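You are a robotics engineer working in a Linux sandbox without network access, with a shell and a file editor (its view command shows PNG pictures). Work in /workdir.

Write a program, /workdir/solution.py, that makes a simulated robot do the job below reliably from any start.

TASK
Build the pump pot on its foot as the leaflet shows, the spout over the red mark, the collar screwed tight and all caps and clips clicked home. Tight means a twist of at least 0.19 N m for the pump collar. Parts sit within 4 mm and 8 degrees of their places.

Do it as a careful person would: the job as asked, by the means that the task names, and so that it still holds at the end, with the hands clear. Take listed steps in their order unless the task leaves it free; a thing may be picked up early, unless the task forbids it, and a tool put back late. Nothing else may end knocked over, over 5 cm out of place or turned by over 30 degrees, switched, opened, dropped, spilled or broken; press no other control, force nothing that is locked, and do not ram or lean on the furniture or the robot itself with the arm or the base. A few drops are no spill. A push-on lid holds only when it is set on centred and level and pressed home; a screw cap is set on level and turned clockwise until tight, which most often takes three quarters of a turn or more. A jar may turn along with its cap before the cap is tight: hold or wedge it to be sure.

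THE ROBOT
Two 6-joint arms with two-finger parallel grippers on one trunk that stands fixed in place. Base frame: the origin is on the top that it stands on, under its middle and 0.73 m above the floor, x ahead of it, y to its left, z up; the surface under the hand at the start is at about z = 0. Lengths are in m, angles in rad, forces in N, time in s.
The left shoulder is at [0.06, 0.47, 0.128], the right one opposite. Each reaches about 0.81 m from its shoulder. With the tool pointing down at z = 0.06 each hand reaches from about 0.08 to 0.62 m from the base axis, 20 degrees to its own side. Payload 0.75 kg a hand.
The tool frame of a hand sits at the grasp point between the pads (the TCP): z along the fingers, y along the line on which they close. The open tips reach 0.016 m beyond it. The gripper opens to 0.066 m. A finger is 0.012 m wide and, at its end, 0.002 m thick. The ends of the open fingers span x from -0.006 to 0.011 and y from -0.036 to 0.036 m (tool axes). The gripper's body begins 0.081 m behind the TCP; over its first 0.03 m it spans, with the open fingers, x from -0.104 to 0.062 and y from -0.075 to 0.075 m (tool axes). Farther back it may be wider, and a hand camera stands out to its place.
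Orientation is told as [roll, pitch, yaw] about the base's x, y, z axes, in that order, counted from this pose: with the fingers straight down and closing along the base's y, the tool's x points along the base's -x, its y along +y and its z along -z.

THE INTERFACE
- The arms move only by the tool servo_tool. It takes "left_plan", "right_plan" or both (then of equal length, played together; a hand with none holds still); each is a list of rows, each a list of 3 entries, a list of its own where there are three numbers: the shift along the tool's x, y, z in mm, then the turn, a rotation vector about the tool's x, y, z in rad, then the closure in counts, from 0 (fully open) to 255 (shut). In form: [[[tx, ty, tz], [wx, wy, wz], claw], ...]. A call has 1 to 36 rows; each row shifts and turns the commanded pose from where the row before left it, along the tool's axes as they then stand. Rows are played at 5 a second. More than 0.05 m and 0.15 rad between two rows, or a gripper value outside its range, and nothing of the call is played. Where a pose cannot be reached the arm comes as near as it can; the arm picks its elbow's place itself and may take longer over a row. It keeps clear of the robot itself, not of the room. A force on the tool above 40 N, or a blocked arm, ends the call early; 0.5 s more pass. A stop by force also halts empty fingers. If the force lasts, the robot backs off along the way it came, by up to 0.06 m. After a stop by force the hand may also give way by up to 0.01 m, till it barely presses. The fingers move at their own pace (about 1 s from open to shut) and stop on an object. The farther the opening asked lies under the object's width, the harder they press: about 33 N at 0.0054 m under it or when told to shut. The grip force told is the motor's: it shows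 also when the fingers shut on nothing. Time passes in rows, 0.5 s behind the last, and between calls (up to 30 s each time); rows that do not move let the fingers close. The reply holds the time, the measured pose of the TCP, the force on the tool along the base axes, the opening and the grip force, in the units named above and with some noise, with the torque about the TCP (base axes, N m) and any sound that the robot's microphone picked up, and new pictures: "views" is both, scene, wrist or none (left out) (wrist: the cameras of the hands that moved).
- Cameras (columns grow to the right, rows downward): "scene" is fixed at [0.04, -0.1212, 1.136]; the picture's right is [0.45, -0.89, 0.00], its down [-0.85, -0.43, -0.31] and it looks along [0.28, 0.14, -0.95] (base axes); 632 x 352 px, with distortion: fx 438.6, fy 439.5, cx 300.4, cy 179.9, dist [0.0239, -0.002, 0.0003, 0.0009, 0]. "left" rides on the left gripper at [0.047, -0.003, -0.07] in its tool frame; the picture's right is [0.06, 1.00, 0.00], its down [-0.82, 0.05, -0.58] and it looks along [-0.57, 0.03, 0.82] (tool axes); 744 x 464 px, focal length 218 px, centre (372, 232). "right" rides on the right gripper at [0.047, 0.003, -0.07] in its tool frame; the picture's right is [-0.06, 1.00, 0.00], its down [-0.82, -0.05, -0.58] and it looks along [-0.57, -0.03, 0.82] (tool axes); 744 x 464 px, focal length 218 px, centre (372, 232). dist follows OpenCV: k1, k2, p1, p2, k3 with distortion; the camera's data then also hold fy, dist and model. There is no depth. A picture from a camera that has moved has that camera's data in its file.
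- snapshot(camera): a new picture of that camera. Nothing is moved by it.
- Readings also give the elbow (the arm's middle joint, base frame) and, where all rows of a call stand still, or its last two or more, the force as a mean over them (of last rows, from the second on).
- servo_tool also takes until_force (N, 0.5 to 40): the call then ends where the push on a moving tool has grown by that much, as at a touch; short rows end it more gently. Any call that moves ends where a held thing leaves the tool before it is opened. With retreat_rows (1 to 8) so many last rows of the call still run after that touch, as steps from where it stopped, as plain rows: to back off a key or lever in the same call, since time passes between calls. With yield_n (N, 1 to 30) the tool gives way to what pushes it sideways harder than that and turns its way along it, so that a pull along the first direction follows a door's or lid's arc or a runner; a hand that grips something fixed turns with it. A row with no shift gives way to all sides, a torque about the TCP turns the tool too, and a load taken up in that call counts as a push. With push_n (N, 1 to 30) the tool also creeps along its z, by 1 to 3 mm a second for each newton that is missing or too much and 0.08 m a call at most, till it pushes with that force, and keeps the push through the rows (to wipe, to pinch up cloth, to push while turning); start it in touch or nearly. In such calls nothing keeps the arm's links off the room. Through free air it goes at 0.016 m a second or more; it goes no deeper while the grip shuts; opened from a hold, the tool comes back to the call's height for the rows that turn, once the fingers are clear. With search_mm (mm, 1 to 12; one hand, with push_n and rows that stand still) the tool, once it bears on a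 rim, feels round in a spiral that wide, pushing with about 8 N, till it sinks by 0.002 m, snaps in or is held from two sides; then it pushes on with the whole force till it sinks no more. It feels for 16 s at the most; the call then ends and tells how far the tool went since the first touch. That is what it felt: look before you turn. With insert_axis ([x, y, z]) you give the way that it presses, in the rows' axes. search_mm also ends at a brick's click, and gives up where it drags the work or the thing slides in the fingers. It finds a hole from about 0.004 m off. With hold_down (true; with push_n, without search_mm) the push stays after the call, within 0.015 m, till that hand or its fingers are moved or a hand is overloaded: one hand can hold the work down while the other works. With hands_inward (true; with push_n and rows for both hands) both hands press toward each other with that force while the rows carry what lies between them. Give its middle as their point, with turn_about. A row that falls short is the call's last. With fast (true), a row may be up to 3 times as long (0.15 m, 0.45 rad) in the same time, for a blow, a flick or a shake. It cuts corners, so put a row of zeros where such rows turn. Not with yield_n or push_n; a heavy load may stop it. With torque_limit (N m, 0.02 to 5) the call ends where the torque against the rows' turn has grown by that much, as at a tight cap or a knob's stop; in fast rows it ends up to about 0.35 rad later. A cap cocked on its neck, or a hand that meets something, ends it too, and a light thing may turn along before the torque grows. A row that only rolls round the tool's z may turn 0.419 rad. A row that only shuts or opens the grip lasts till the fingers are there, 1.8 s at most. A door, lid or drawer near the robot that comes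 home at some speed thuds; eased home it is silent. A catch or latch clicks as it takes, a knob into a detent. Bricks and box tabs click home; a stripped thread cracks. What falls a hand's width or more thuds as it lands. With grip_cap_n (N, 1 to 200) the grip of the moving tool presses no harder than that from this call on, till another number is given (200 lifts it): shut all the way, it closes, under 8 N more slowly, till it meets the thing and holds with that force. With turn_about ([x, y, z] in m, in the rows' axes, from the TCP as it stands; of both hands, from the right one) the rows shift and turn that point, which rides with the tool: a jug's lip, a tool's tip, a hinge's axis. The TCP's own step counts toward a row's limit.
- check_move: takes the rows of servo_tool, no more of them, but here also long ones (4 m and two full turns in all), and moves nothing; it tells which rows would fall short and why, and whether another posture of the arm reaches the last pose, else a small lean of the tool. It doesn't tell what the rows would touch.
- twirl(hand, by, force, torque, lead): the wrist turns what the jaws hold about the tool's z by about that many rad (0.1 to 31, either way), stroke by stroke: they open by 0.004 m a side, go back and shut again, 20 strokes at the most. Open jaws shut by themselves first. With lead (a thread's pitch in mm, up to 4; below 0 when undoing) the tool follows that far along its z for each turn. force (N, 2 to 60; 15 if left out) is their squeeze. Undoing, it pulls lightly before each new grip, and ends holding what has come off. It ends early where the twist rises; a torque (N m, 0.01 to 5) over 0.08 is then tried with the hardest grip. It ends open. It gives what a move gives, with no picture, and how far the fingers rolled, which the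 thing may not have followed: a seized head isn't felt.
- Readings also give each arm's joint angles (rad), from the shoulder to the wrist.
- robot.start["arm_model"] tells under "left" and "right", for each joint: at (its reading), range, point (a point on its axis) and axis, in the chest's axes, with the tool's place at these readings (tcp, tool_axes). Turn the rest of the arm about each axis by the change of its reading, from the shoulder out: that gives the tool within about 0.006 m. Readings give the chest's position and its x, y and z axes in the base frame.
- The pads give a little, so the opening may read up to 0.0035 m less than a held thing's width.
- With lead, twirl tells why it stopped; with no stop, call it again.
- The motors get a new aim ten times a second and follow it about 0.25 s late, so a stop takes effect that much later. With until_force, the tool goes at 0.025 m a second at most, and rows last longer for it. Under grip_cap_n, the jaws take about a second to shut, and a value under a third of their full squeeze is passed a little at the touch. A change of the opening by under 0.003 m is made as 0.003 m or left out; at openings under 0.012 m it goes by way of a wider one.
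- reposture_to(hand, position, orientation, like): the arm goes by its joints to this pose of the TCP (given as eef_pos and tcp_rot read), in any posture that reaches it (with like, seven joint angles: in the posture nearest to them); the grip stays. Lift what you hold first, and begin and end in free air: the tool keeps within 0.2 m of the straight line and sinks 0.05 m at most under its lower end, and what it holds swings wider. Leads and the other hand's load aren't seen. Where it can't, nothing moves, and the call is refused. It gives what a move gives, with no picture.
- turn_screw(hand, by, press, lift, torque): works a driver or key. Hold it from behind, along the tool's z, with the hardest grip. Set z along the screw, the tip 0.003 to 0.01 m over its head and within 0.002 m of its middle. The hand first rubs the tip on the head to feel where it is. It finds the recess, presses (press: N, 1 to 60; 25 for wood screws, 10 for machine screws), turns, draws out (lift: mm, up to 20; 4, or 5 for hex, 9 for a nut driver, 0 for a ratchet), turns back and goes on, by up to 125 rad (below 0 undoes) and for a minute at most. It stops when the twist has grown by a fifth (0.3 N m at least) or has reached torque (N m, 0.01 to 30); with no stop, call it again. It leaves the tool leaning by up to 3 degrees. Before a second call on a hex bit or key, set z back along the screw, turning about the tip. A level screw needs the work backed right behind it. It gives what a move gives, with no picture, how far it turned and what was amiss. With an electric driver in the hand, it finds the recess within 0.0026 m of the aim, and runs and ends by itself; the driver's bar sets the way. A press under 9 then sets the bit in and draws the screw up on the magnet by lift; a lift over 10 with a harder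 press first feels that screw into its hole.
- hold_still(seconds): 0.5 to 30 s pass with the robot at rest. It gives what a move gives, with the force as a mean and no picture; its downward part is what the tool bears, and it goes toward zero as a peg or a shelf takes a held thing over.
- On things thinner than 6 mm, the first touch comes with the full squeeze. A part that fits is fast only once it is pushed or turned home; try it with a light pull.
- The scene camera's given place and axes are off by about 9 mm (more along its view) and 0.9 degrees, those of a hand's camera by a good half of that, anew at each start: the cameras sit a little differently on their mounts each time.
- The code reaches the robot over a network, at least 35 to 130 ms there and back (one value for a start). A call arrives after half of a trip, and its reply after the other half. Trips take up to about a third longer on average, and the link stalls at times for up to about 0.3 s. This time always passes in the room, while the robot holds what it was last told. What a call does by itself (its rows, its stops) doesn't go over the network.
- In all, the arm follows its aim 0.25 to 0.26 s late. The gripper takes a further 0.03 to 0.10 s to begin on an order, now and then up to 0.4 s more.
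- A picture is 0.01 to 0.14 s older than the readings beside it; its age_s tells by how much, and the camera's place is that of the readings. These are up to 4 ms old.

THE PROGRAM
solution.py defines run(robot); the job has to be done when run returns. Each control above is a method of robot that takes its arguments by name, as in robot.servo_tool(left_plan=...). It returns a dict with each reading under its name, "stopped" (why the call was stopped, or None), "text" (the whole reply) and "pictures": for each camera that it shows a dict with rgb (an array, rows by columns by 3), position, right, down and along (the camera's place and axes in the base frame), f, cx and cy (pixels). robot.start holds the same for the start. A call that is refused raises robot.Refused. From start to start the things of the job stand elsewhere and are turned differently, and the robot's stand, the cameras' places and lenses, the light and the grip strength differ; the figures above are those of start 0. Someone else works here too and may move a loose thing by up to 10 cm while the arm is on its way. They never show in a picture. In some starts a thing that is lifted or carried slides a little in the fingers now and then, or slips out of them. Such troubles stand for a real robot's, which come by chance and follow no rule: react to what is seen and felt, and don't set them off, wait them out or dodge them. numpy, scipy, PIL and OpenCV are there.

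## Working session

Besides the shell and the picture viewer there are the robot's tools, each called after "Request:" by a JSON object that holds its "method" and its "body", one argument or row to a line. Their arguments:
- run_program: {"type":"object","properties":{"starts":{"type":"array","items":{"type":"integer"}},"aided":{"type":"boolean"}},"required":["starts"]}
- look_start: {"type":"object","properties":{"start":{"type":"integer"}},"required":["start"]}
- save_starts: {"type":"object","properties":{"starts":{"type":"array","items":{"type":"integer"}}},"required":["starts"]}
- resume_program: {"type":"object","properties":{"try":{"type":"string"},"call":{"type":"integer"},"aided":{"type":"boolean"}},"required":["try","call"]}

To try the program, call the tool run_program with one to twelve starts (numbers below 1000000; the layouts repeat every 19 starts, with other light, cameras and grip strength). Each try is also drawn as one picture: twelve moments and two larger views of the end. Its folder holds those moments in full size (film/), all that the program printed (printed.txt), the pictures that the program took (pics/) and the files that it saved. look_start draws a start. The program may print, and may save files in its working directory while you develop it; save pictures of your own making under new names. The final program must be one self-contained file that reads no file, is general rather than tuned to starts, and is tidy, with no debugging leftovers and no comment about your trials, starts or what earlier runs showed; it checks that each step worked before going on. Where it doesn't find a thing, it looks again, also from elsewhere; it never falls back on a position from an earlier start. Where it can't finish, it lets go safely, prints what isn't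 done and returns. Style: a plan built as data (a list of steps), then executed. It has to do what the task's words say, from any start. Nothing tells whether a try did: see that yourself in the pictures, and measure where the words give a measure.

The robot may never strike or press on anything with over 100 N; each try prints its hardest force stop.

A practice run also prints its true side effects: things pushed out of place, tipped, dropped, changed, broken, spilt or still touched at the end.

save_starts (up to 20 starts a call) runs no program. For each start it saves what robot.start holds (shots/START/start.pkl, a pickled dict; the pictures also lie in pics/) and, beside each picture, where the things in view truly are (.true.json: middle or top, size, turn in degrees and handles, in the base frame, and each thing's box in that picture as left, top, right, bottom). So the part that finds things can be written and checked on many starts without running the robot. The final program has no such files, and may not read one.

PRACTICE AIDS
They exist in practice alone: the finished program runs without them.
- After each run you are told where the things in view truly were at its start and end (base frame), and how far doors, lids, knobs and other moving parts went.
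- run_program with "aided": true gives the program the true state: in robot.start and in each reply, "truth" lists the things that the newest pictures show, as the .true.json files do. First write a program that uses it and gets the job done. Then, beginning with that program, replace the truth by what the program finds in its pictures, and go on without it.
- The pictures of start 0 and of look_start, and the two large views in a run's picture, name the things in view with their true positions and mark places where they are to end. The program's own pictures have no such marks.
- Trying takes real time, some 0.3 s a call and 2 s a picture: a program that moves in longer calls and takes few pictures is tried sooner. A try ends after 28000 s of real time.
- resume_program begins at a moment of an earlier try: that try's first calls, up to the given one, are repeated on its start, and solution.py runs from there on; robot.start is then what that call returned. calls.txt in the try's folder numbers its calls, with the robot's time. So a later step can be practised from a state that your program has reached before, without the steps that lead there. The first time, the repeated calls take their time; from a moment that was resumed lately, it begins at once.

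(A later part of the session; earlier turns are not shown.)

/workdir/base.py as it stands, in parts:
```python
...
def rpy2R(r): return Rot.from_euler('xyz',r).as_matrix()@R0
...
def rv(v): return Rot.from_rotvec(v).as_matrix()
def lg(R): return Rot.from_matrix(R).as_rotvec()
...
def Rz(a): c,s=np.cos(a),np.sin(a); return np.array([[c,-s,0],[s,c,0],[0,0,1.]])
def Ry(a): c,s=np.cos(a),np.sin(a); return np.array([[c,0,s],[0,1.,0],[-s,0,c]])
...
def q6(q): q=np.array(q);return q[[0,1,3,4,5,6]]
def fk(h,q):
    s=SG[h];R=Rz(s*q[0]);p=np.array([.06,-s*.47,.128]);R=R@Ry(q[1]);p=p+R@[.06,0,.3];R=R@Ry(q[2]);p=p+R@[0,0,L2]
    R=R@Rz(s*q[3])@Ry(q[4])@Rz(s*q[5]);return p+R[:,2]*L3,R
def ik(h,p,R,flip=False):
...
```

View /workdir/v/leaf0.png

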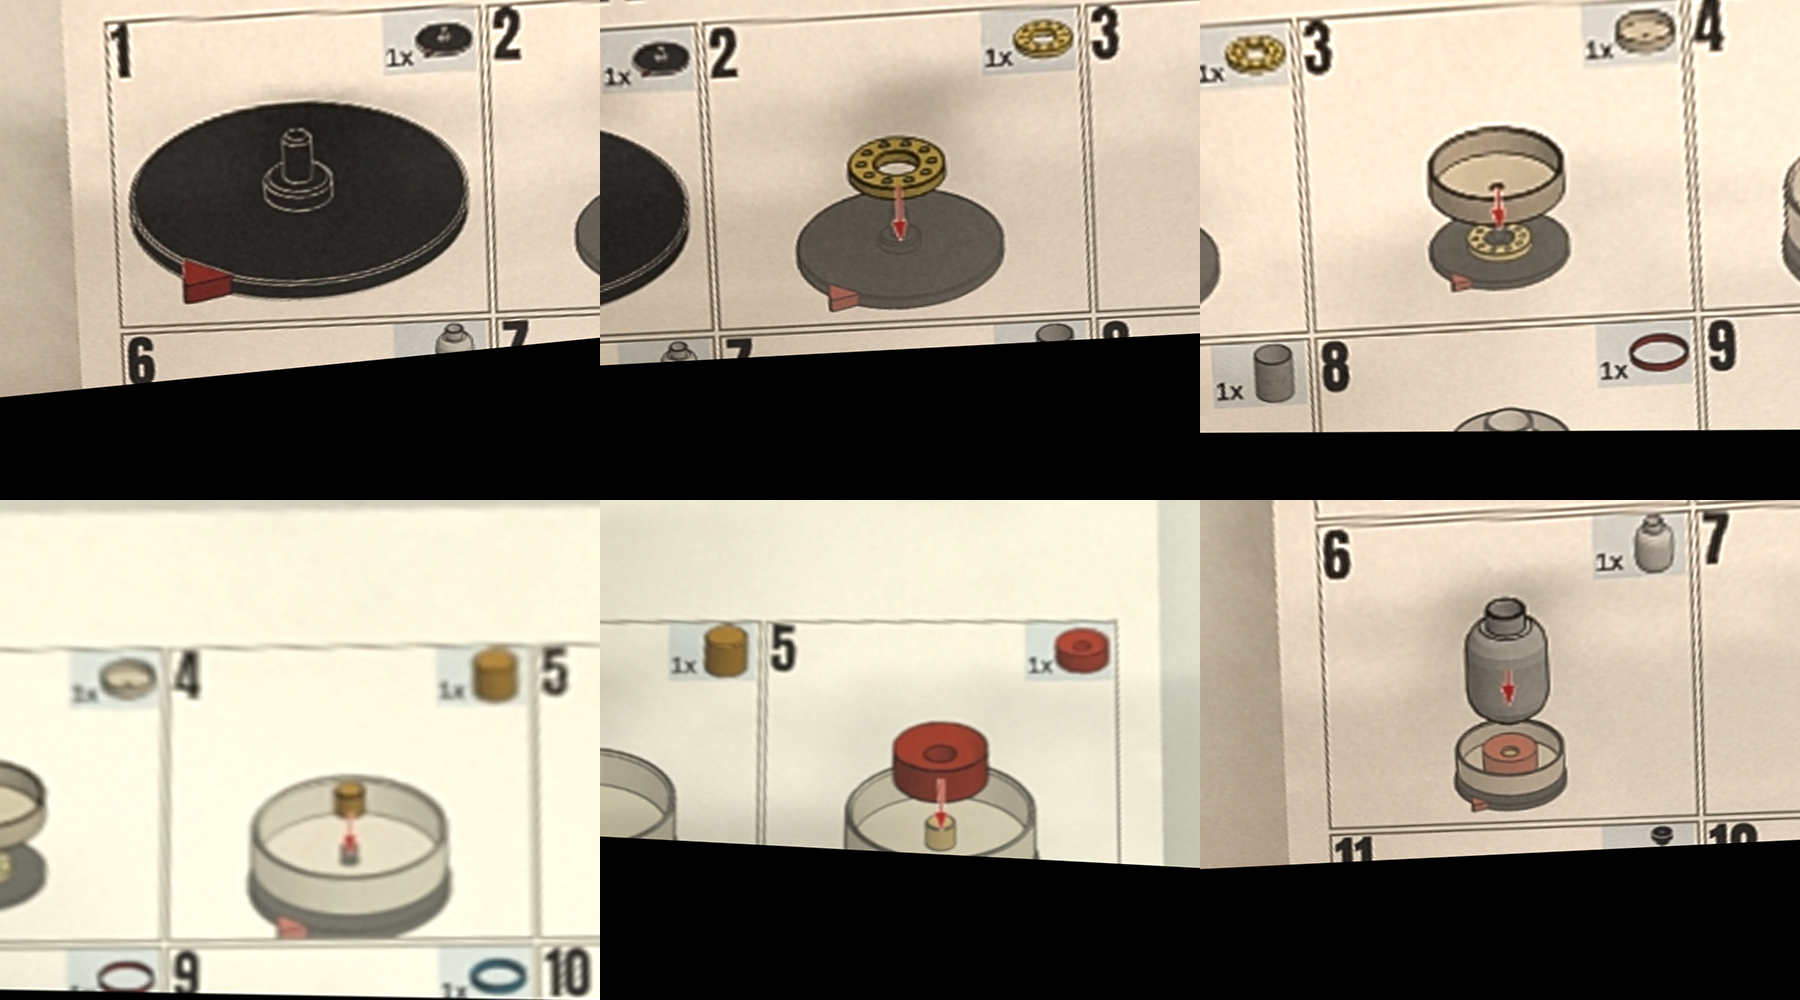

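View /workdir/v/leaf1.png

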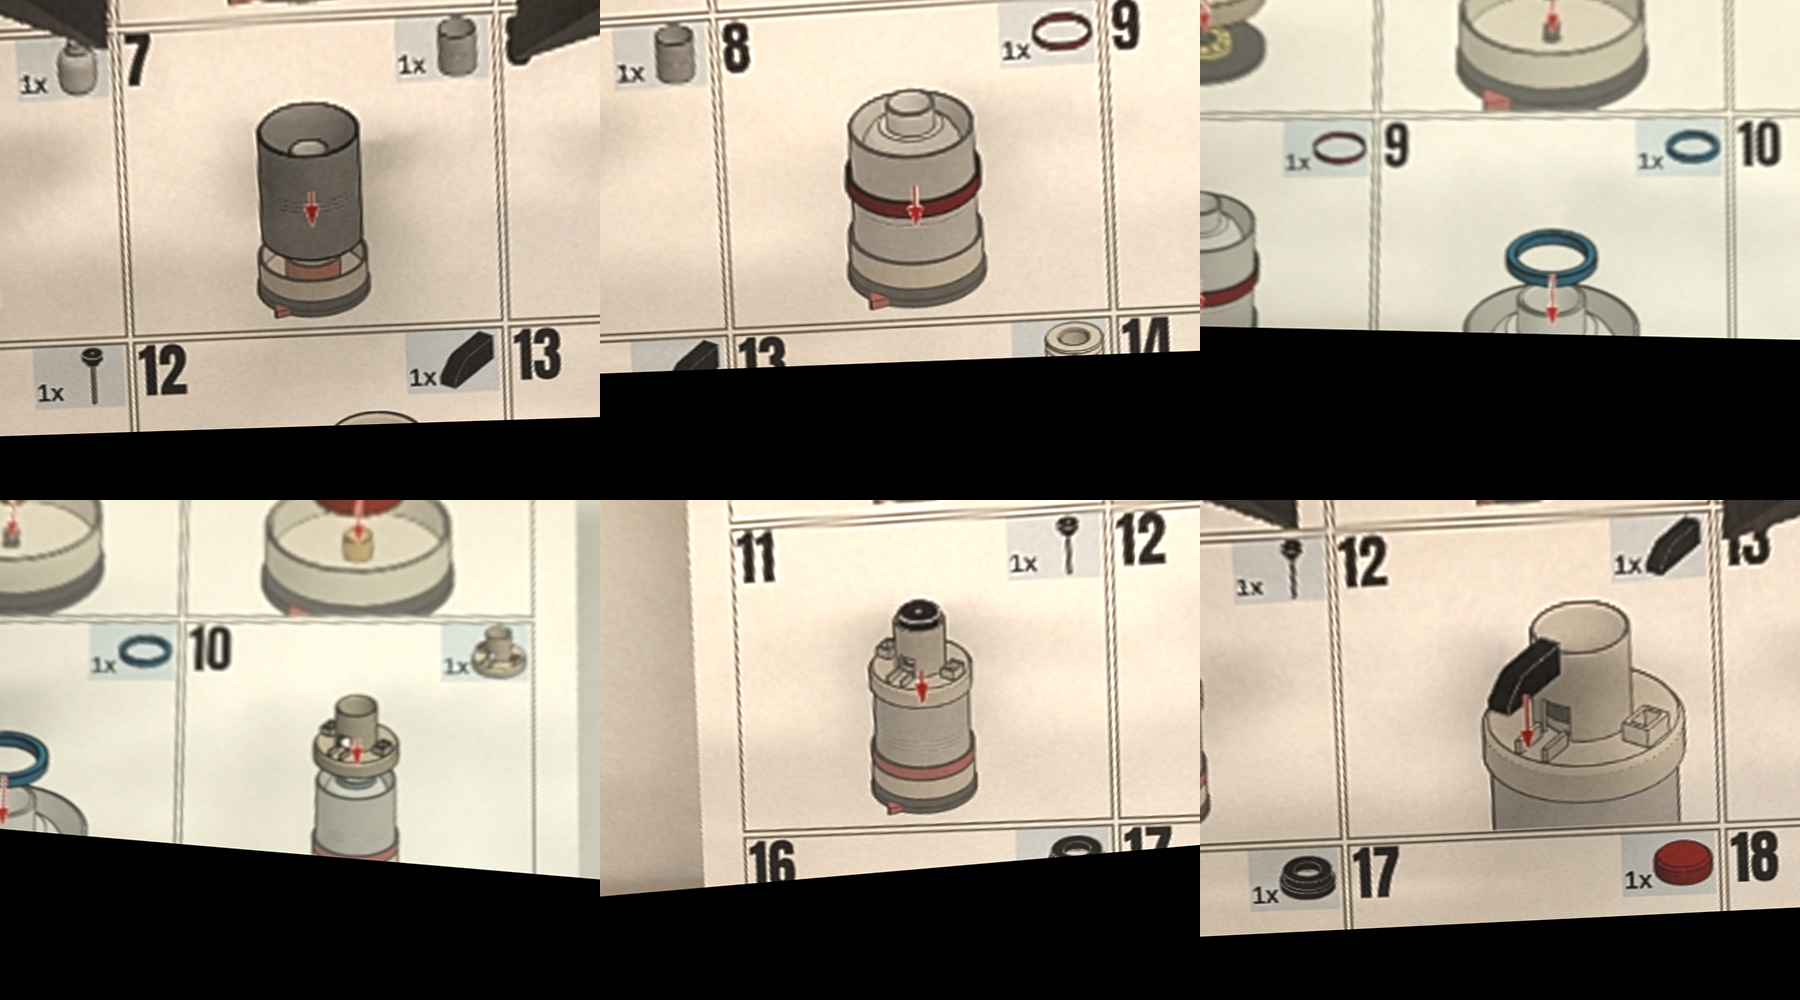

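View /workdir/v/leaf2.png

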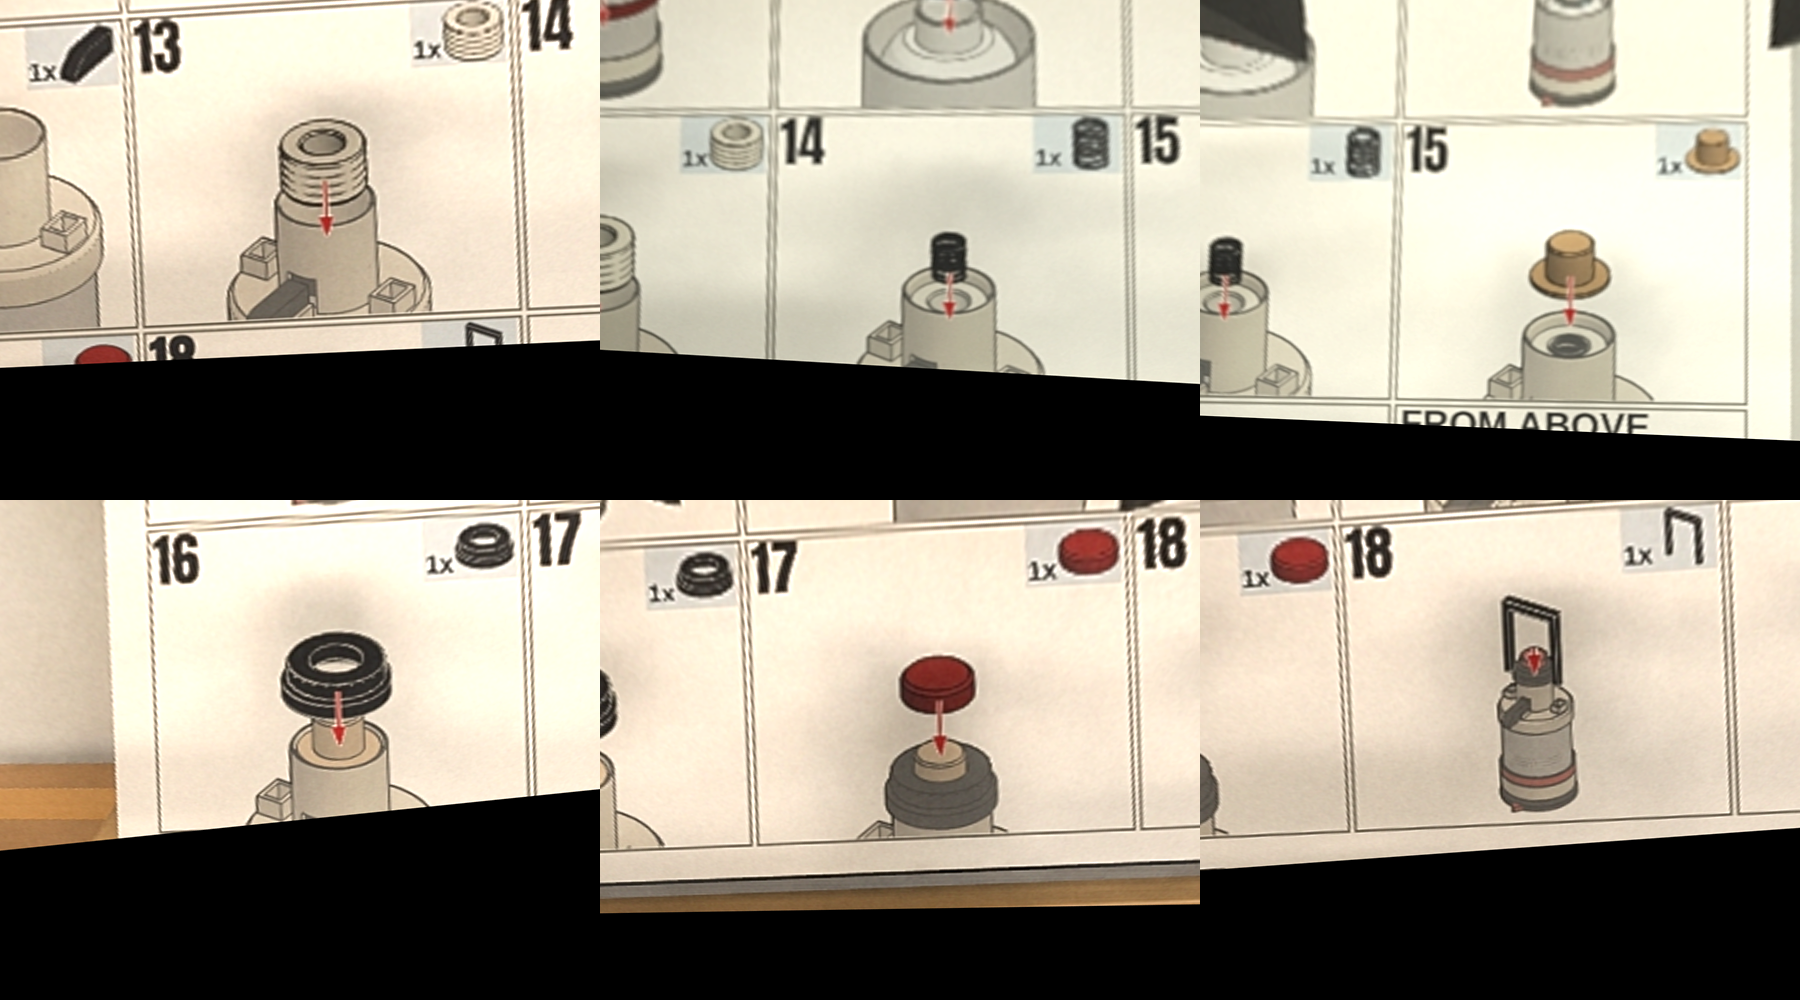

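```bash
cd /workdir; python3 -c "
from base import *
im=cv2.imread('v/leaf3.png');cv2.imwrite('v/a.png',im[:500,:1200])
ims=[pickle.load(open(f'shots/{s}/start.pkl','rb'))['pictures']['scene']['rgb'][...,::-1].copy() for s in range(19)]
for s,i in enumerate(ims): cv2.putText(i,str(s),(5,25),0,.9,(0,255,255),2)
ims+=[ims[0]*0]*2
cv2.imwrite('v/b.png',np.vstack([np.hstack(ims[2+i*3:2+i*3+3]) for i in range(3)]))
cv2.imwrite('v/c.png',np.vstack([np.hstack(ims[11+i*3:11+i*3+3]) for i in range(3)]))
"
```

```text
(no output)
```

View /workdir/v/a.png

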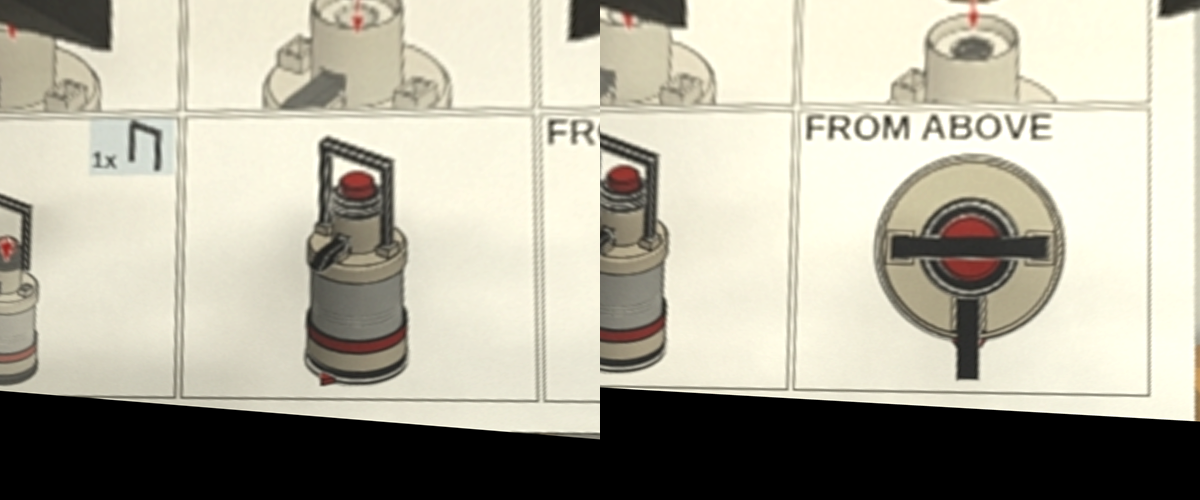

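View /workdir/v/b.png

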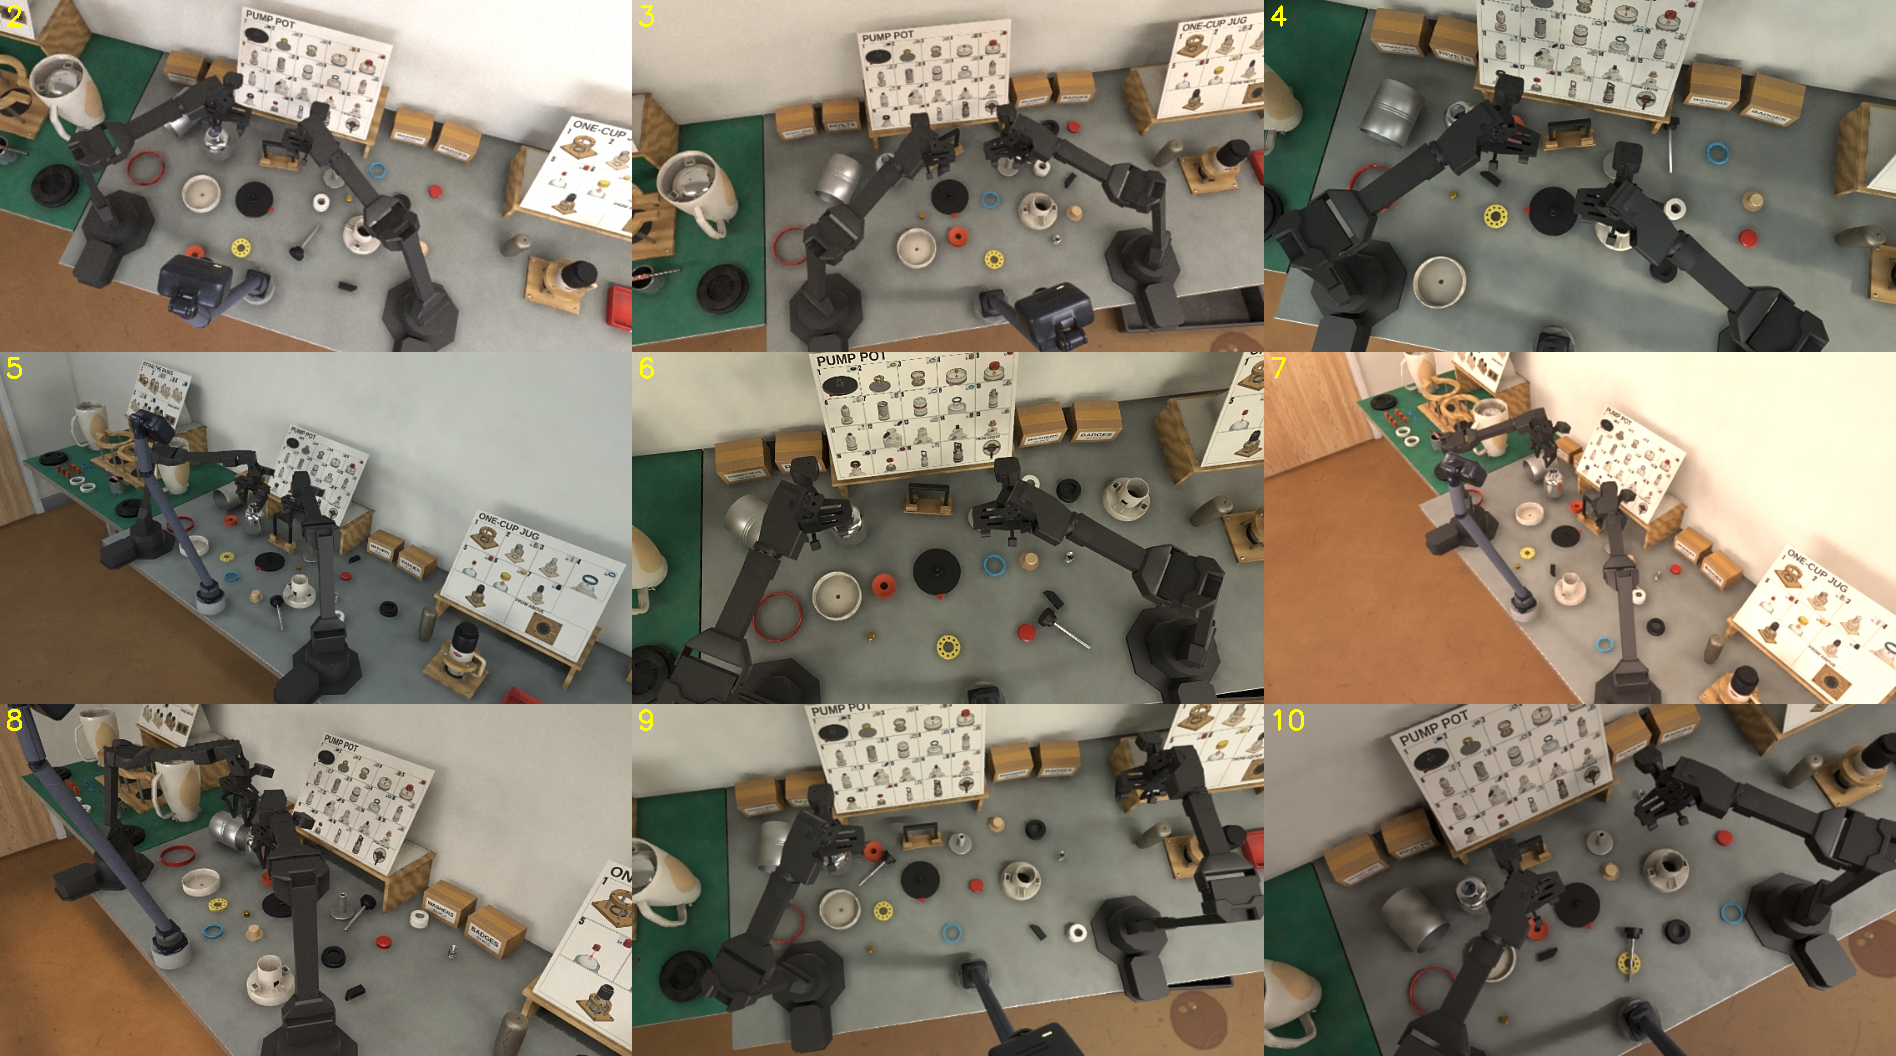

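View /workdir/v/c.png

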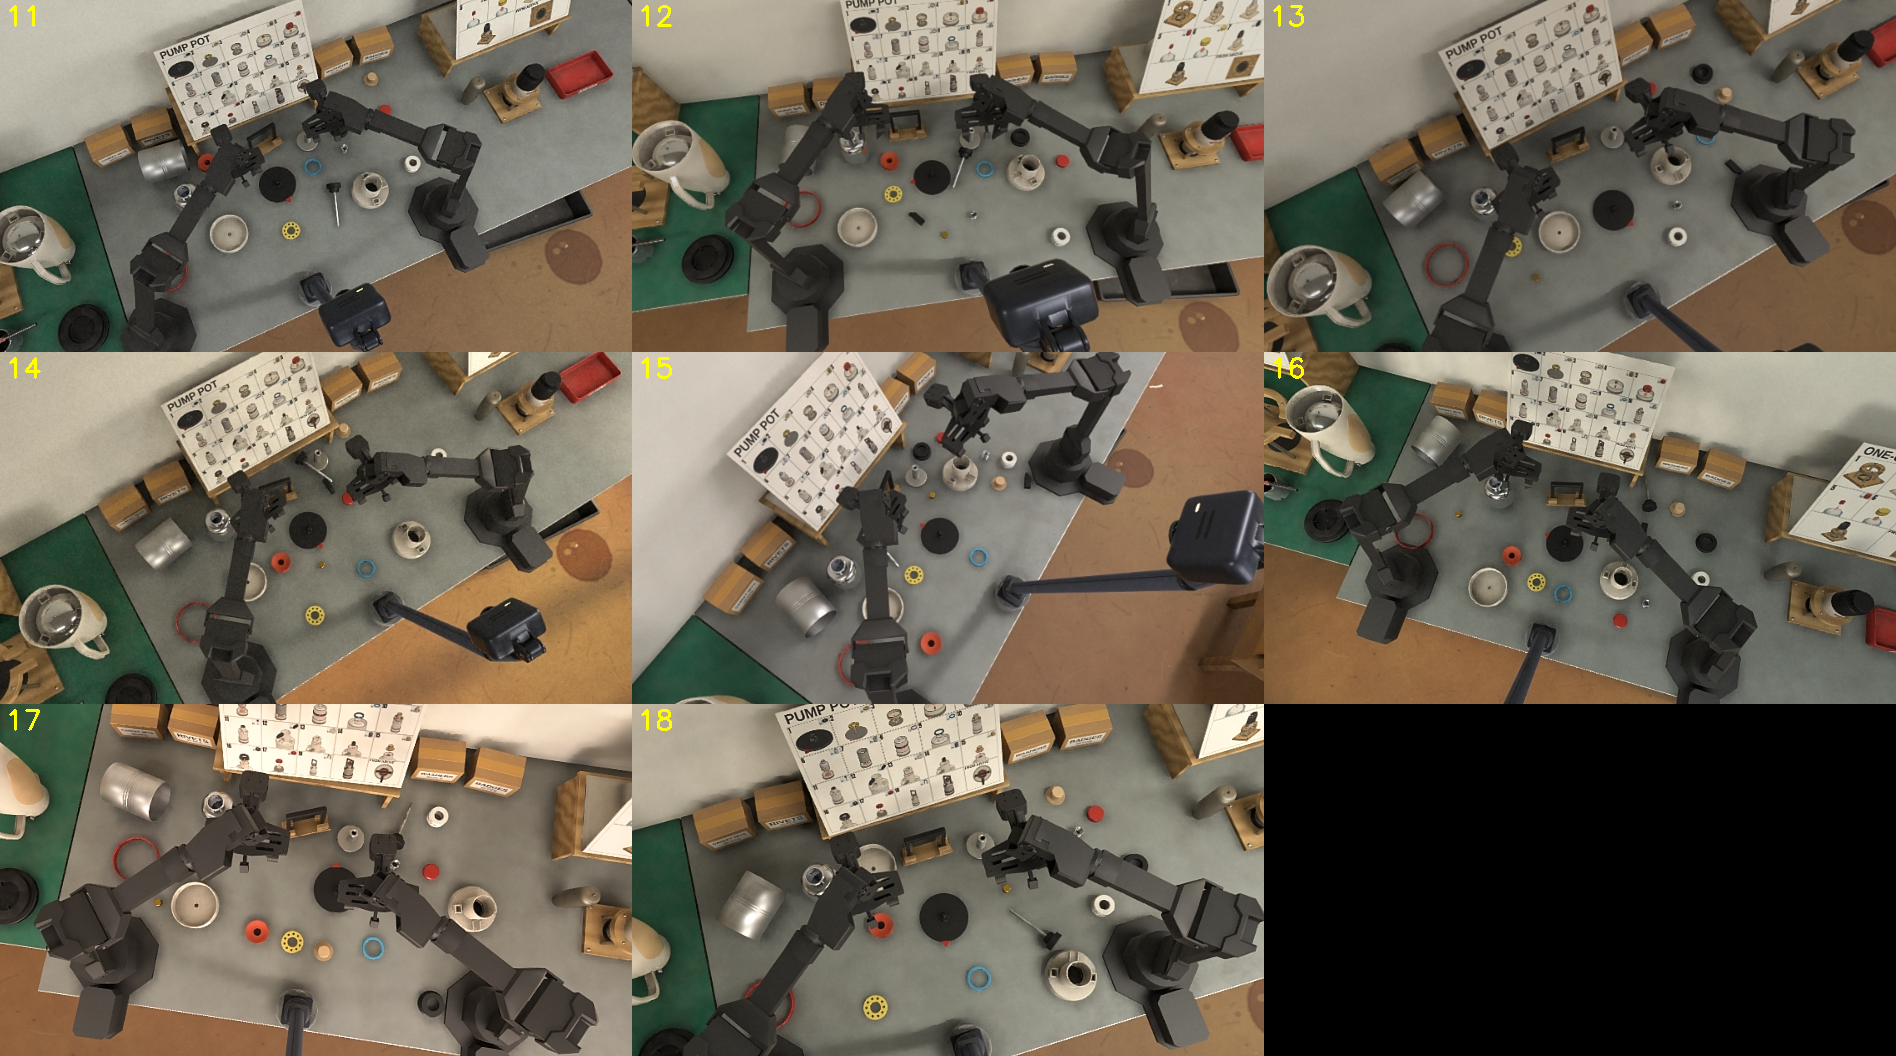

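```bash
cd /workdir; python3 -c "
from base import *
np.set_printoptions(precision=3,suppress=True,linewidth=200)
for s in range(19):
    d=pickle.load(open(f'shots/{s}/start.pkl','rb'));c=d['pictures']
    print(s,d['arm_model']['left']['point'][1],d['arm_model']['right']['point'][1],d['left_eef_pos'],d['right_eef_pos'],np.round(d['left_tcp_rot'],1),np.round(d['right_tcp_rot'],1),c['scene']['position'],round(c['scene']['f']),c['scene']['rgb'].shape[:2],c['left']['f'],c['right']['f'],c['left']['rgb'].shape[:2],'dist' in c['left'],d['chest position'])
    for h in ('left','right'):
        R=rpy2R(d[h+'_tcp_rot']);print('     ',R.T@(c[h]['position']-d[h+'_eef_pos']),R.T@c[h]['along'],end='')
    print()
"
```

```text
0 [0.06, 0.47, 0.0] [0.06, -0.47, 0.0] [0.3578, 0.217, 0.2097] [0.3343, -0.117, 0.2417] [0. 0. 0.] [-0.  0.  0.] [ 0.04  -0.121  1.136] 439 (352, 632) 217.9 217.9 (464, 744) False [-0.0001, 0.0, 0.128]
      [ 0.047 -0.002 -0.069] [-0.576  0.034  0.817]      [ 0.048  0.002 -0.07 ] [-0.576 -0.035  0.817]
1 [0.06, 0.47, 0.0] [0.06, -0.47, 0.0] [0.3612, 0.2103, 0.2098] [0.3404, -0.0962, 0.2093] [0. 0. 0.] [-0.  0.  0.] [-0.078 -0.013  1.127] 478 (352, 632) 217.9 217.9 (464, 744) False [0.0001, 0.0002, 0.128]
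      [ 0.048 -0.003 -0.069] [-0.574  0.035  0.818]      [ 0.047  0.002 -0.071] [-0.576 -0.034  0.817]
2 [0.06, 0.47, 0.0] [0.06, -0.47, 0.0] [0.3699, 0.1959, 0.21] [0.3497, -0.0568, 0.2088] [0. 0. 0.] [-0.  0.  0.] [-0.21  -0.189  1.438] 483 (352, 632) 217.9 217.9 (464, 744) False [-0.0001, 0.0001, 0.1279]
      [ 0.047 -0.003 -0.069] [-0.574  0.037  0.818]      [ 0.048  0.003 -0.07 ] [-0.575 -0.033  0.818]
3 [0.06, 0.47, 0.0] [0.06, -0.47, 0.0] [0.3276, 0.1359, 0.259] [0.3417, -0.0944, 0.2285] [0. 0. 0.] [-0.  0.  0.] [-0.195  0.211  1.439] 483 (352, 632) 217.9 217.9 (464, 744) False [-0.0001, -0.0, 0.1279]
      [ 0.048 -0.003 -0.069] [-0.575  0.032  0.817]      [ 0.047  0.003 -0.07 ] [-0.575 -0.035  0.817]
4 [0.06, 0.47, 0.0] [0.06, -0.47, 0.0] [0.3819, 0.1724, 0.21] [0.2823, -0.0659, 0.2421] [0. 0. 0.] [-0.  0.  0.] [0.144 0.005 1.142] 470 (352, 632) 217.9 217.9 (464, 744) False [0.0, -0.0001, 0.128]
      [ 0.048 -0.003 -0.07 ] [-0.575  0.034  0.818]      [ 0.047  0.002 -0.07 ] [-0.574 -0.034  0.818]
5 [0.06, 0.47, 0.0] [0.06, -0.47, 0.0] [0.33, 0.1287, 0.2098] [0.3398, -0.0992, 0.2096] [ 0.  0. -0.] [-0.  0.  0.] [-0.75  -1.047  1.139] 483 (352, 632) 217.9 217.9 (464, 744) False [0.0001, 0.0001, 0.1281]
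      [ 0.048 -0.003 -0.07 ] [-0.574  0.034  0.818]      [ 0.046  0.003 -0.071] [-0.574 -0.036  0.818]
6 [0.06, 0.47, 0.0] [0.06, -0.47, 0.0] [0.373, 0.2956, 0.2525] [0.3427, -0.087, 0.2089] [0. 0. 0.] [-0.  0.  0.] [0.042 0.133 1.175] 483 (352, 632) 217.9 217.9 (464, 744) False [0.0, 0.0001, 0.128]
      [ 0.047 -0.003 -0.069] [-0.573  0.033  0.819]      [ 0.047  0.004 -0.071] [-0.573 -0.034  0.819]
7 [0.06, 0.47, 0.0] [0.06, -0.47, 0.0] [0.3395, 0.3433, 0.3017] [0.3535, -0.0262, 0.2084] [0. 0. 0.] [-0.  0.  0.] [-0.495 -0.861  1.422] 483 (352, 632) 217.9 217.9 (464, 744) False [0.0001, 0.0002, 0.128]
      [ 0.048 -0.002 -0.069] [-0.573  0.034  0.819]      [ 0.049  0.002 -0.07 ] [-0.573 -0.035  0.819]
8 [0.06, 0.47, 0.0] [0.06, -0.47, 0.0] [0.33, 0.1292, 0.2447] [0.2646, -0.1178, 0.2111] [0. 0. 0.] [-0.  0.  0.] [-0.344 -0.919  0.894] 483 (352, 632) 217.9 217.9 (464, 744) False [0.0001, 0.0001, 0.1281]
      [ 0.048 -0.004 -0.07 ] [-0.575  0.036  0.817]      [ 0.046  0.003 -0.07 ] [-0.573 -0.034  0.819]
9 [0.06, 0.47, 0.0] [0.06, -0.47, 0.0] [0.2997, 0.2927, 0.3379] [0.3959, -0.4703, 0.2043] [ 0.  0. -0.] [-0.  0.  0.] [-0.004  0.115  1.184] 406 (352, 632) 217.9 217.9 (464, 744) False [0.0001, -0.0001, 0.128]
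      [ 0.048 -0.003 -0.069] [-0.573  0.034  0.819]      [ 0.046  0.002 -0.071] [-0.573 -0.035  0.819]
10 [0.06, 0.47, 0.0] [0.06, -0.47, 0.0] [0.3306, 0.1274, 0.2096] [0.3807, -0.2319, 0.2097] [0. 0. 0.] [-0.  0.  0.] [0.125 0.131 1.106] 425 (352, 632) 217.9 217.9 (464, 744) False [0.0001, -0.0001, 0.128]
      [ 0.047 -0.003 -0.069] [-0.573  0.034  0.819]      [ 0.048  0.003 -0.071] [-0.573 -0.036  0.819]
11 [0.06, 0.47, 0.0] [0.06, -0.47, 0.0] [0.3447, 0.0811, 0.2096] [0.3638, -0.2058, 0.2104] [ 0.  0. -0.] [-0.  0.  0.] [-0.122  0.088  1.476] 483 (352, 632) 217.9 217.9 (464, 744) False [0.0, 0.0001, 0.1282]
      [ 0.047 -0.002 -0.07 ] [-0.573  0.034  0.819]      [ 0.048  0.002 -0.07 ] [-0.574 -0.034  0.818]
12 [0.06, 0.47, 0.0] [0.06, -0.47, 0.0] [0.3771, 0.2444, 0.2368] [0.3469, -0.0713, 0.2093] [0. 0. 0.] [-0.  0.  0.] [-0.145  0.111  1.085] 365 (352, 632) 217.9 217.9 (464, 744) False [0.0, -0.0, 0.128]
      [ 0.046 -0.002 -0.069] [-0.575  0.034  0.817]      [ 0.048  0.003 -0.071] [-0.575 -0.035  0.817]
13 [0.06, 0.47, 0.0] [0.06, -0.47, 0.0] [0.3227, 0.1466, 0.2568] [0.3133, -0.1658, 0.271] [0. 0. 0.] [-0.  0.  0.] [0.101 0.169 1.201] 430 (352, 632) 217.9 217.9 (464, 744) False [-0.0001, 0.0002, 0.1279]
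      [ 0.046 -0.002 -0.07 ] [-0.575  0.034  0.817]      [ 0.048  0.003 -0.071] [-0.575 -0.035  0.817]
14 [0.06, 0.47, 0.0] [0.06, -0.47, 0.0] [0.368, 0.1994, 0.2099] [0.2762, -0.0879, 0.2652] [ 0.  0. -0.] [-0.  0.  0.] [0.005 0.314 1.46 ] 483 (352, 632) 217.9 217.9 (464, 744) False [-0.0001, 0.0001, 0.1279]
      [ 0.047 -0.002 -0.07 ] [-0.575  0.034  0.817]      [ 0.048  0.003 -0.07 ] [-0.575 -0.034  0.818]
15 [0.06, 0.47, 0.0] [0.06, -0.47, 0.0] [0.3451, 0.0813, 0.2097] [0.2936, -0.1973, 0.2969] [0. 0. 0.] [-0.  0.  0.] [0.079 0.287 1.064] 366 (352, 632) 217.9 217.9 (464, 744) False [0.0, -0.0002, 0.1279]
      [ 0.047 -0.003 -0.07 ] [-0.574  0.033  0.818]      [ 0.047  0.003 -0.07 ] [-0.574 -0.035  0.818]
16 [0.06, 0.47, 0.0] [0.06, -0.47, 0.0] [0.3783, 0.1794, 0.2104] [0.2797, -0.0764, 0.2602] [0. 0. 0.] [-0.  0.  0.] [ 0.012 -0.052  1.127] 359 (352, 632) 217.9 217.9 (464, 744) False [-0.0001, -0.0, 0.128]
      [ 0.047 -0.003 -0.07 ] [-0.573  0.034  0.819]      [ 0.047  0.004 -0.071] [-0.573 -0.036  0.819]
17 [0.06, 0.47, 0.0] [0.06, -0.47, 0.0] [0.3233, 0.1458, 0.2788] [0.2658, -0.1156, 0.2111] [ 0.  0. -0.] [-0.  0.  0.] [0.151 0.03  1.138] 434 (352, 632) 217.9 217.9 (464, 744) False [-0.0, 0.0001, 0.1281]
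      [ 0.048 -0.003 -0.069] [-0.575  0.034  0.817]      [ 0.047  0.002 -0.07 ] [-0.575 -0.035  0.818]
18 [0.06, 0.47, 0.0] [0.06, -0.47, 0.0] [0.3342, 0.118, 0.235] [0.3042, -0.1812, 0.2653] [0. 0. 0.] [-0.  0.  0.] [0.122 0.025 1.176] 483 (352, 632) 217.9 217.9 (464, 744) False [0.0001, 0.0, 0.128]
      [ 0.048 -0.003 -0.069] [-0.575  0.035  0.817]      [ 0.046  0.003 -0.071] [-0.574 -0.034  0.818]
```

```bash
cd /workdir
cat > arm1.py <<'EOF'
np.set_printoptions(precision=3,suppress=True,linewidth=200)
LOG=[]
class Arm:
    def __init__(s,robot,h):
        s.r=robot;s.h=h;s.take(robot.start);s.cp=s.p.copy();s.cR=s.R.copy();s.claw=0
    def take(s,d):
        s.d=d;s.p=np.array(d[s.h+'_eef_pos']);s.R=rpy2R(d[s.h+'_tcp_rot']);s.q=q6(d[s.h+'_joint angles'])
    def play(s,poses,claw=None,**kw):
        if claw is not None:s.claw=claw
        for k in range(0,len(poses),36):
            rows=[]
            for p,R in poses[k:k+36]:
                rows.append([list(s.cR.T@(p-s.cp)*1000),list(lg(s.cR.T@R)),s.claw]);s.cp,s.cR=np.array(p),R
            d=s.r.servo_tool(**{s.h+'_plan':rows},**(kw if k+36>=len(poses) else {}));s.take(d)
            if d['stopped']: s.cp,s.cR=s.p.copy(),s.R.copy();print('STOP',d['stopped']);break
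        LOG.append((s.h,s.cp,s.cR,d))
        return d
    def go(s,p,R=None,claw=None,step=0.03,hold=0,**kw):
        R=s.cR if R is None else R;p=np.array(p,float)
        w=lg(s.cR.T@R);n=int(max(1,np.ceil(np.linalg.norm(p-s.cp)/step),np.ceil(np.linalg.norm(w)/0.12)))
        return s.play([(s.cp+(p-s.cp)*i/n,s.cR@rv(w*i/n)) for i in list(range(1,n+1))+[n]*hold],claw,**kw)
    def goq(s,q,claw=None,hold=0,**kw):
        q0=ik(s.h,s.cp,s.cR);q=np.array(q);n=1
        while True:
            P=[fk(s.h,q0+(q-q0)*i/n) for i in range(n+1)]
            if all(np.linalg.norm(a[0]-b[0])<.04 and np.linalg.norm(lg(a[1].T@b[1]))<.14 for a,b in zip(P,P[1:])):break
            n+=1
        return s.play(P[1:]+P[-1:]*hold,claw,**kw)
def tool(az,tilt,roll=0): return Rz(az)@Ry(np.pi-tilt)@Rz(roll)
EOF
cat > ex2.py <<'EOF'
def run(robot):
    t=time.time()
    L=Arm(robot,'left');A=Arm(robot,'right')
    A.go([0.25,-0.2,0.26]);L.go([0.27,0.17,0.24])
    A.goq(ik('right',[0.27,-0.1,0.3],tool(np.pi/2,1.3)))
    for yaw in (0,-np.pi/2,-np.pi*.85):
        L.go([0.27,0.17,0.22],tool(yaw,0),claw=0,hold=2);print(L.q)
        LOG.append(robot.snapshot(camera='right'))
    for claw in (0,60,120,180,255):
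        L.go([0.27,0.17,0.22],tool(-np.pi/2,0),claw=claw,hold=4,views='wrist');print(claw,L.d['left_width'])
    LOG.append(robot.snapshot(camera='right'));LOG.append(robot.snapshot(camera='scene'))
    pickle.dump(LOG,open('LOG.pkl','wb'));print(time.time()-t)
EOF
cat base.py arm1.py ex2.py > solution.py; python3 -c "
exec(open('solution.py').read())
print(ik('right',[0.27,-0.1,0.3],tool(np.pi/2,1.3)), tool(0,0))"
```

```text
[ 0.701 -0.244  2.085  1.447  0.836 -1.694] [[-1.  0.  0.]
 [ 0.  1.  0.]
 [-0.  0. -1.]]
```

Request:
{"method": "run_program", "body": {
  "starts": [1,3,6],
  "aided": true
}}

```text
start 1: the program ran to its end; ended at 26 s after 16 calls; force stops 0; side effects: none; picture: runs/006_start1/film.png
truly, at the start (base frame, m): turntable foot middle [0.312, 0.067, 0.016], turned -81.0 degrees; ball ring middle [0.159, 0.042, 0.004], turned 76.0 degrees; bottom pan middle [0.146, 0.313, 0.014], turned 157.0 degrees; liner seat middle [0.18, 0.169, 0.012], turned -67.0 degrees; wide glass liner middle [0.363, 0.23, 0.067], turned 179.0 degrees; trim band middle [0.22, 0.516, 0.008], turned 157.0 degrees; neck seal middle [0.166, -0.097, 0.004], turned -69.0 degrees; riser tube middle [0.48, -0.088, 0.017], turned -19.0 degrees; pump bellows middle [0.413, -0.241, 0.014], turned 139.0 degrees; pump spring middle [0.368, -0.056, 0.014], turned 47.0 degrees; push plate middle [0.32, -0.232, 0.014], turned -126.0 degrees; pivot cap middle [0.287, 0.368, 0.008], turned -79.0 degrees; steel jacket middle [0.409, 0.377, 0.054], turned 125.0 degrees; pot shoulder middle [0.229, -0.375, 0.041], turned 137.0 degrees; pouring spout middle [0.07, -0.072, 0.007], turned 136.0 degrees; pump collar middle [0.253, -0.111, 0.011], turned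 -91.0 degrees
truly, at the end (base frame, m): turntable foot middle [0.312, 0.067, 0.016], turned -81.0 degrees; ball ring middle [0.159, 0.042, 0.004], turned 76.0 degrees; bottom pan middle [0.146, 0.313, 0.014], turned 157.0 degrees; liner seat middle [0.18, 0.169, 0.012], turned -67.0 degrees; wide glass liner middle [0.363, 0.23, 0.067], turned 179.0 degrees; trim band middle [0.22, 0.516, 0.008], turned 157.0 degrees; neck seal middle [0.166, -0.097, 0.004], turned -69.0 degrees; riser tube middle [0.48, -0.088, 0.017], turned -19.0 degrees; pump bellows middle [0.413, -0.241, 0.014], turned 139.0 degrees; pump spring middle [0.368, -0.056, 0.014], turned 47.0 degrees; push plate middle [0.32, -0.232, 0.014], turned -126.0 degrees; pivot cap middle [0.287, 0.368, 0.008], turned -79.0 degrees; steel jacket middle [0.409, 0.377, 0.054], turned 125.0 degrees; pot shoulder middle [0.229, -0.375, 0.041], turned 137.0 degrees; pouring spout middle [0.07, -0.072, 0.007], turned 136.0 degrees; pump collar middle [0.253, -0.111, 0.011], turned -91.0 degrees
[ 0.958  0.037  1.571 -0.002  1.55   0.955]
[ 0.963  0.035  1.569 -0.009  1.552 -0.604]
[ 0.962  0.035  1.569 -0.007  1.55  -1.705]
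0 0.0659
60 0.05
120 0.035
180 0.019
255 0.0
31.008814334869385

start 3: the program ran to its end; ended at 28 s after 16 calls; force stops 0; side effects: none; picture: runs/006_start3/film.png
truly, at the start (base frame, m): turntable foot middle [0.345, 0.061, 0.016], turned -87.0 degrees; ball ring middle [0.132, -0.036, 0.004], turned -100.0 degrees; bottom pan middle [0.199, 0.188, 0.014], turned -2.0 degrees; liner seat middle [0.215, 0.059, 0.012], turned -136.0 degrees; wide glass liner middle [0.446, 0.241, 0.067], turned 134.0 degrees; trim band middle [0.264, 0.556, 0.008], turned 96.0 degrees; neck seal middle [0.321, -0.063, 0.004], turned 169.0 degrees; riser tube middle [0.462, -0.164, 0.015], turned 148.0 degrees; pump bellows middle [0.403, -0.247, 0.014], turned -74.0 degrees; pump spring middle [0.162, -0.235, 0.014], turned 26.0 degrees; push plate middle [0.24, -0.314, 0.014], turned 94.0 degrees; pivot cap middle [0.299, 0.157, 0.008], turned 128.0 degrees; steel jacket middle [0.436, 0.397, 0.054], turned -110.0 degrees; pot shoulder middle [0.262, -0.201, 0.041], turned -95.0 degrees; pouring spout middle [0.349, -0.326, 0.007], turned -180.0 degrees; pump collar middle [0.542, -0.311, 0.011], turned 34.0 degrees
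truly, at the end (base frame, m): turntable foot middle [0.345, 0.061, 0.016], turned -87.0 degrees; ball ring middle [0.132, -0.036, 0.004], turned -100.0 degrees; bottom pan middle [0.199, 0.188, 0.014], turned -2.0 degrees; liner seat middle [0.215, 0.059, 0.012], turned -136.0 degrees; wide glass liner middle [0.446, 0.241, 0.067], turned 134.0 degrees; trim band middle [0.264, 0.556, 0.008], turned 96.0 degrees; neck seal middle [0.321, -0.063, 0.004], turned 169.0 degrees; riser tube middle [0.462, -0.164, 0.015], turned 148.0 degrees; pump bellows middle [0.403, -0.247, 0.014], turned -74.0 degrees; pump spring middle [0.162, -0.235, 0.014], turned 26.0 degrees; push plate middle [0.24, -0.314, 0.014], turned 94.0 degrees; pivot cap middle [0.299, 0.157, 0.008], turned 128.0 degrees; steel jacket middle [0.436, 0.397, 0.054], turned -110.0 degrees; pot shoulder middle [0.262, -0.201, 0.041], turned -95.0 degrees; pouring spout middle [0.349, -0.326, 0.007], turned -180.0 degrees; pump collar middle [0.542, -0.311, 0.011], turned 34.0 degrees
[0.962 0.038 1.567 0.    1.548 0.962]
[ 0.962  0.037  1.571  0.     1.545 -0.609]
[ 0.962  0.035  1.573  0.     1.545 -1.71 ]
0 0.066
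60 0.0501
120 0.0351
180 0.0189
255 0.0
31.011531114578247

start 6: the program ran to its end; ended at 28 s after 16 calls; force stops 0; side effects: none; picture: runs/006_start6/film.png
truly, at the start (base frame, m): turntable foot middle [0.317, 0.06, 0.016], turned -90.0 degrees; ball ring middle [0.137, 0.059, 0.004], turned -48.0 degrees; bottom pan middle [0.293, 0.31, 0.014], turned -90.0 degrees; liner seat middle [0.302, 0.195, 0.012], turned 154.0 degrees; wide glass liner middle [0.456, 0.262, 0.067], turned -13.0 degrees; trim band middle [0.263, 0.457, 0.008], turned 180.0 degrees; neck seal middle [0.32, -0.086, 0.004], turned -144.0 degrees; riser tube middle [0.133, -0.226, 0.015], turned 138.0 degrees; pump bellows middle [0.52, -0.215, 0.014], turned -57.0 degrees; pump spring middle [0.313, -0.276, 0.014], turned 145.0 degrees; push plate middle [0.32, -0.176, 0.014], turned -129.0 degrees; pivot cap middle [0.186, 0.24, 0.008], turned 52.0 degrees; steel jacket middle [0.481, 0.478, 0.054], turned -42.0 degrees; pot shoulder middle [0.449, -0.46, 0.041], turned -140.0 degrees; pouring spout middle [0.217, -0.216, 0.007], turned 78.0 degrees; pump collar middle [0.494, -0.318, 0.011], turned 153.0 degrees
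truly, at the end (base frame, m): turntable foot middle [0.317, 0.06, 0.016], turned -90.0 degrees; ball ring middle [0.137, 0.059, 0.004], turned -48.0 degrees; bottom pan middle [0.293, 0.31, 0.014], turned -90.0 degrees; liner seat middle [0.302, 0.195, 0.012], turned 154.0 degrees; wide glass liner middle [0.456, 0.262, 0.067], turned -13.0 degrees; trim band middle [0.263, 0.457, 0.008], turned 180.0 degrees; neck seal middle [0.32, -0.086, 0.004], turned -144.0 degrees; riser tube middle [0.133, -0.226, 0.015], turned 138.0 degrees; pump bellows middle [0.52, -0.215, 0.014], turned -57.0 degrees; pump spring middle [0.313, -0.276, 0.014], turned 145.0 degrees; push plate middle [0.32, -0.176, 0.014], turned -129.0 degrees; pivot cap middle [0.186, 0.24, 0.008], turned 52.0 degrees; steel jacket middle [0.481, 0.478, 0.054], turned -42.0 degrees; pot shoulder middle [0.449, -0.46, 0.041], turned -140.0 degrees; pouring spout middle [0.217, -0.216, 0.007], turned 78.0 degrees; pump collar middle [0.494, -0.318, 0.011], turned 153.0 degrees
[ 0.963  0.019  1.566 -0.005  1.553  0.96 ]
[ 0.963  0.019  1.574 -0.005  1.546 -0.606]
[ 0.963  0.021  1.573 -0.007  1.548 -1.707]
0 0.0659
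60 0.05
120 0.0352
180 0.0189
255 0.0
31.54754614830017
```

```bash
cd /workdir; ls -la --time-style=full-iso runs/00[678]*/LOG.pkl runs/00[678]*/solution.py
```

```text
-rw-r--r-- 1 agent agent 10052004 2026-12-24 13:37:05.660792098 +0000 runs/006_start1/LOG.pkl
-rw-r--r-- 1 agent agent     4274 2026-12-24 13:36:33.943451065 +0000 runs/006_start1/solution.py
-rw-r--r-- 1 agent agent 10051959 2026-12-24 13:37:03.784285309 +0000 runs/006_start3/LOG.pkl
-rw-r--r-- 1 agent agent     4274 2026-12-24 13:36:32.057608045 +0000 runs/006_start3/solution.py
-rw-r--r-- 1 agent agent 10051993 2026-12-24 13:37:04.724285354 +0000 runs/006_start6/LOG.pkl
-rw-r--r-- 1 agent agent     4274 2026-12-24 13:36:32.445839194 +0000 runs/006_start6/solution.py
```

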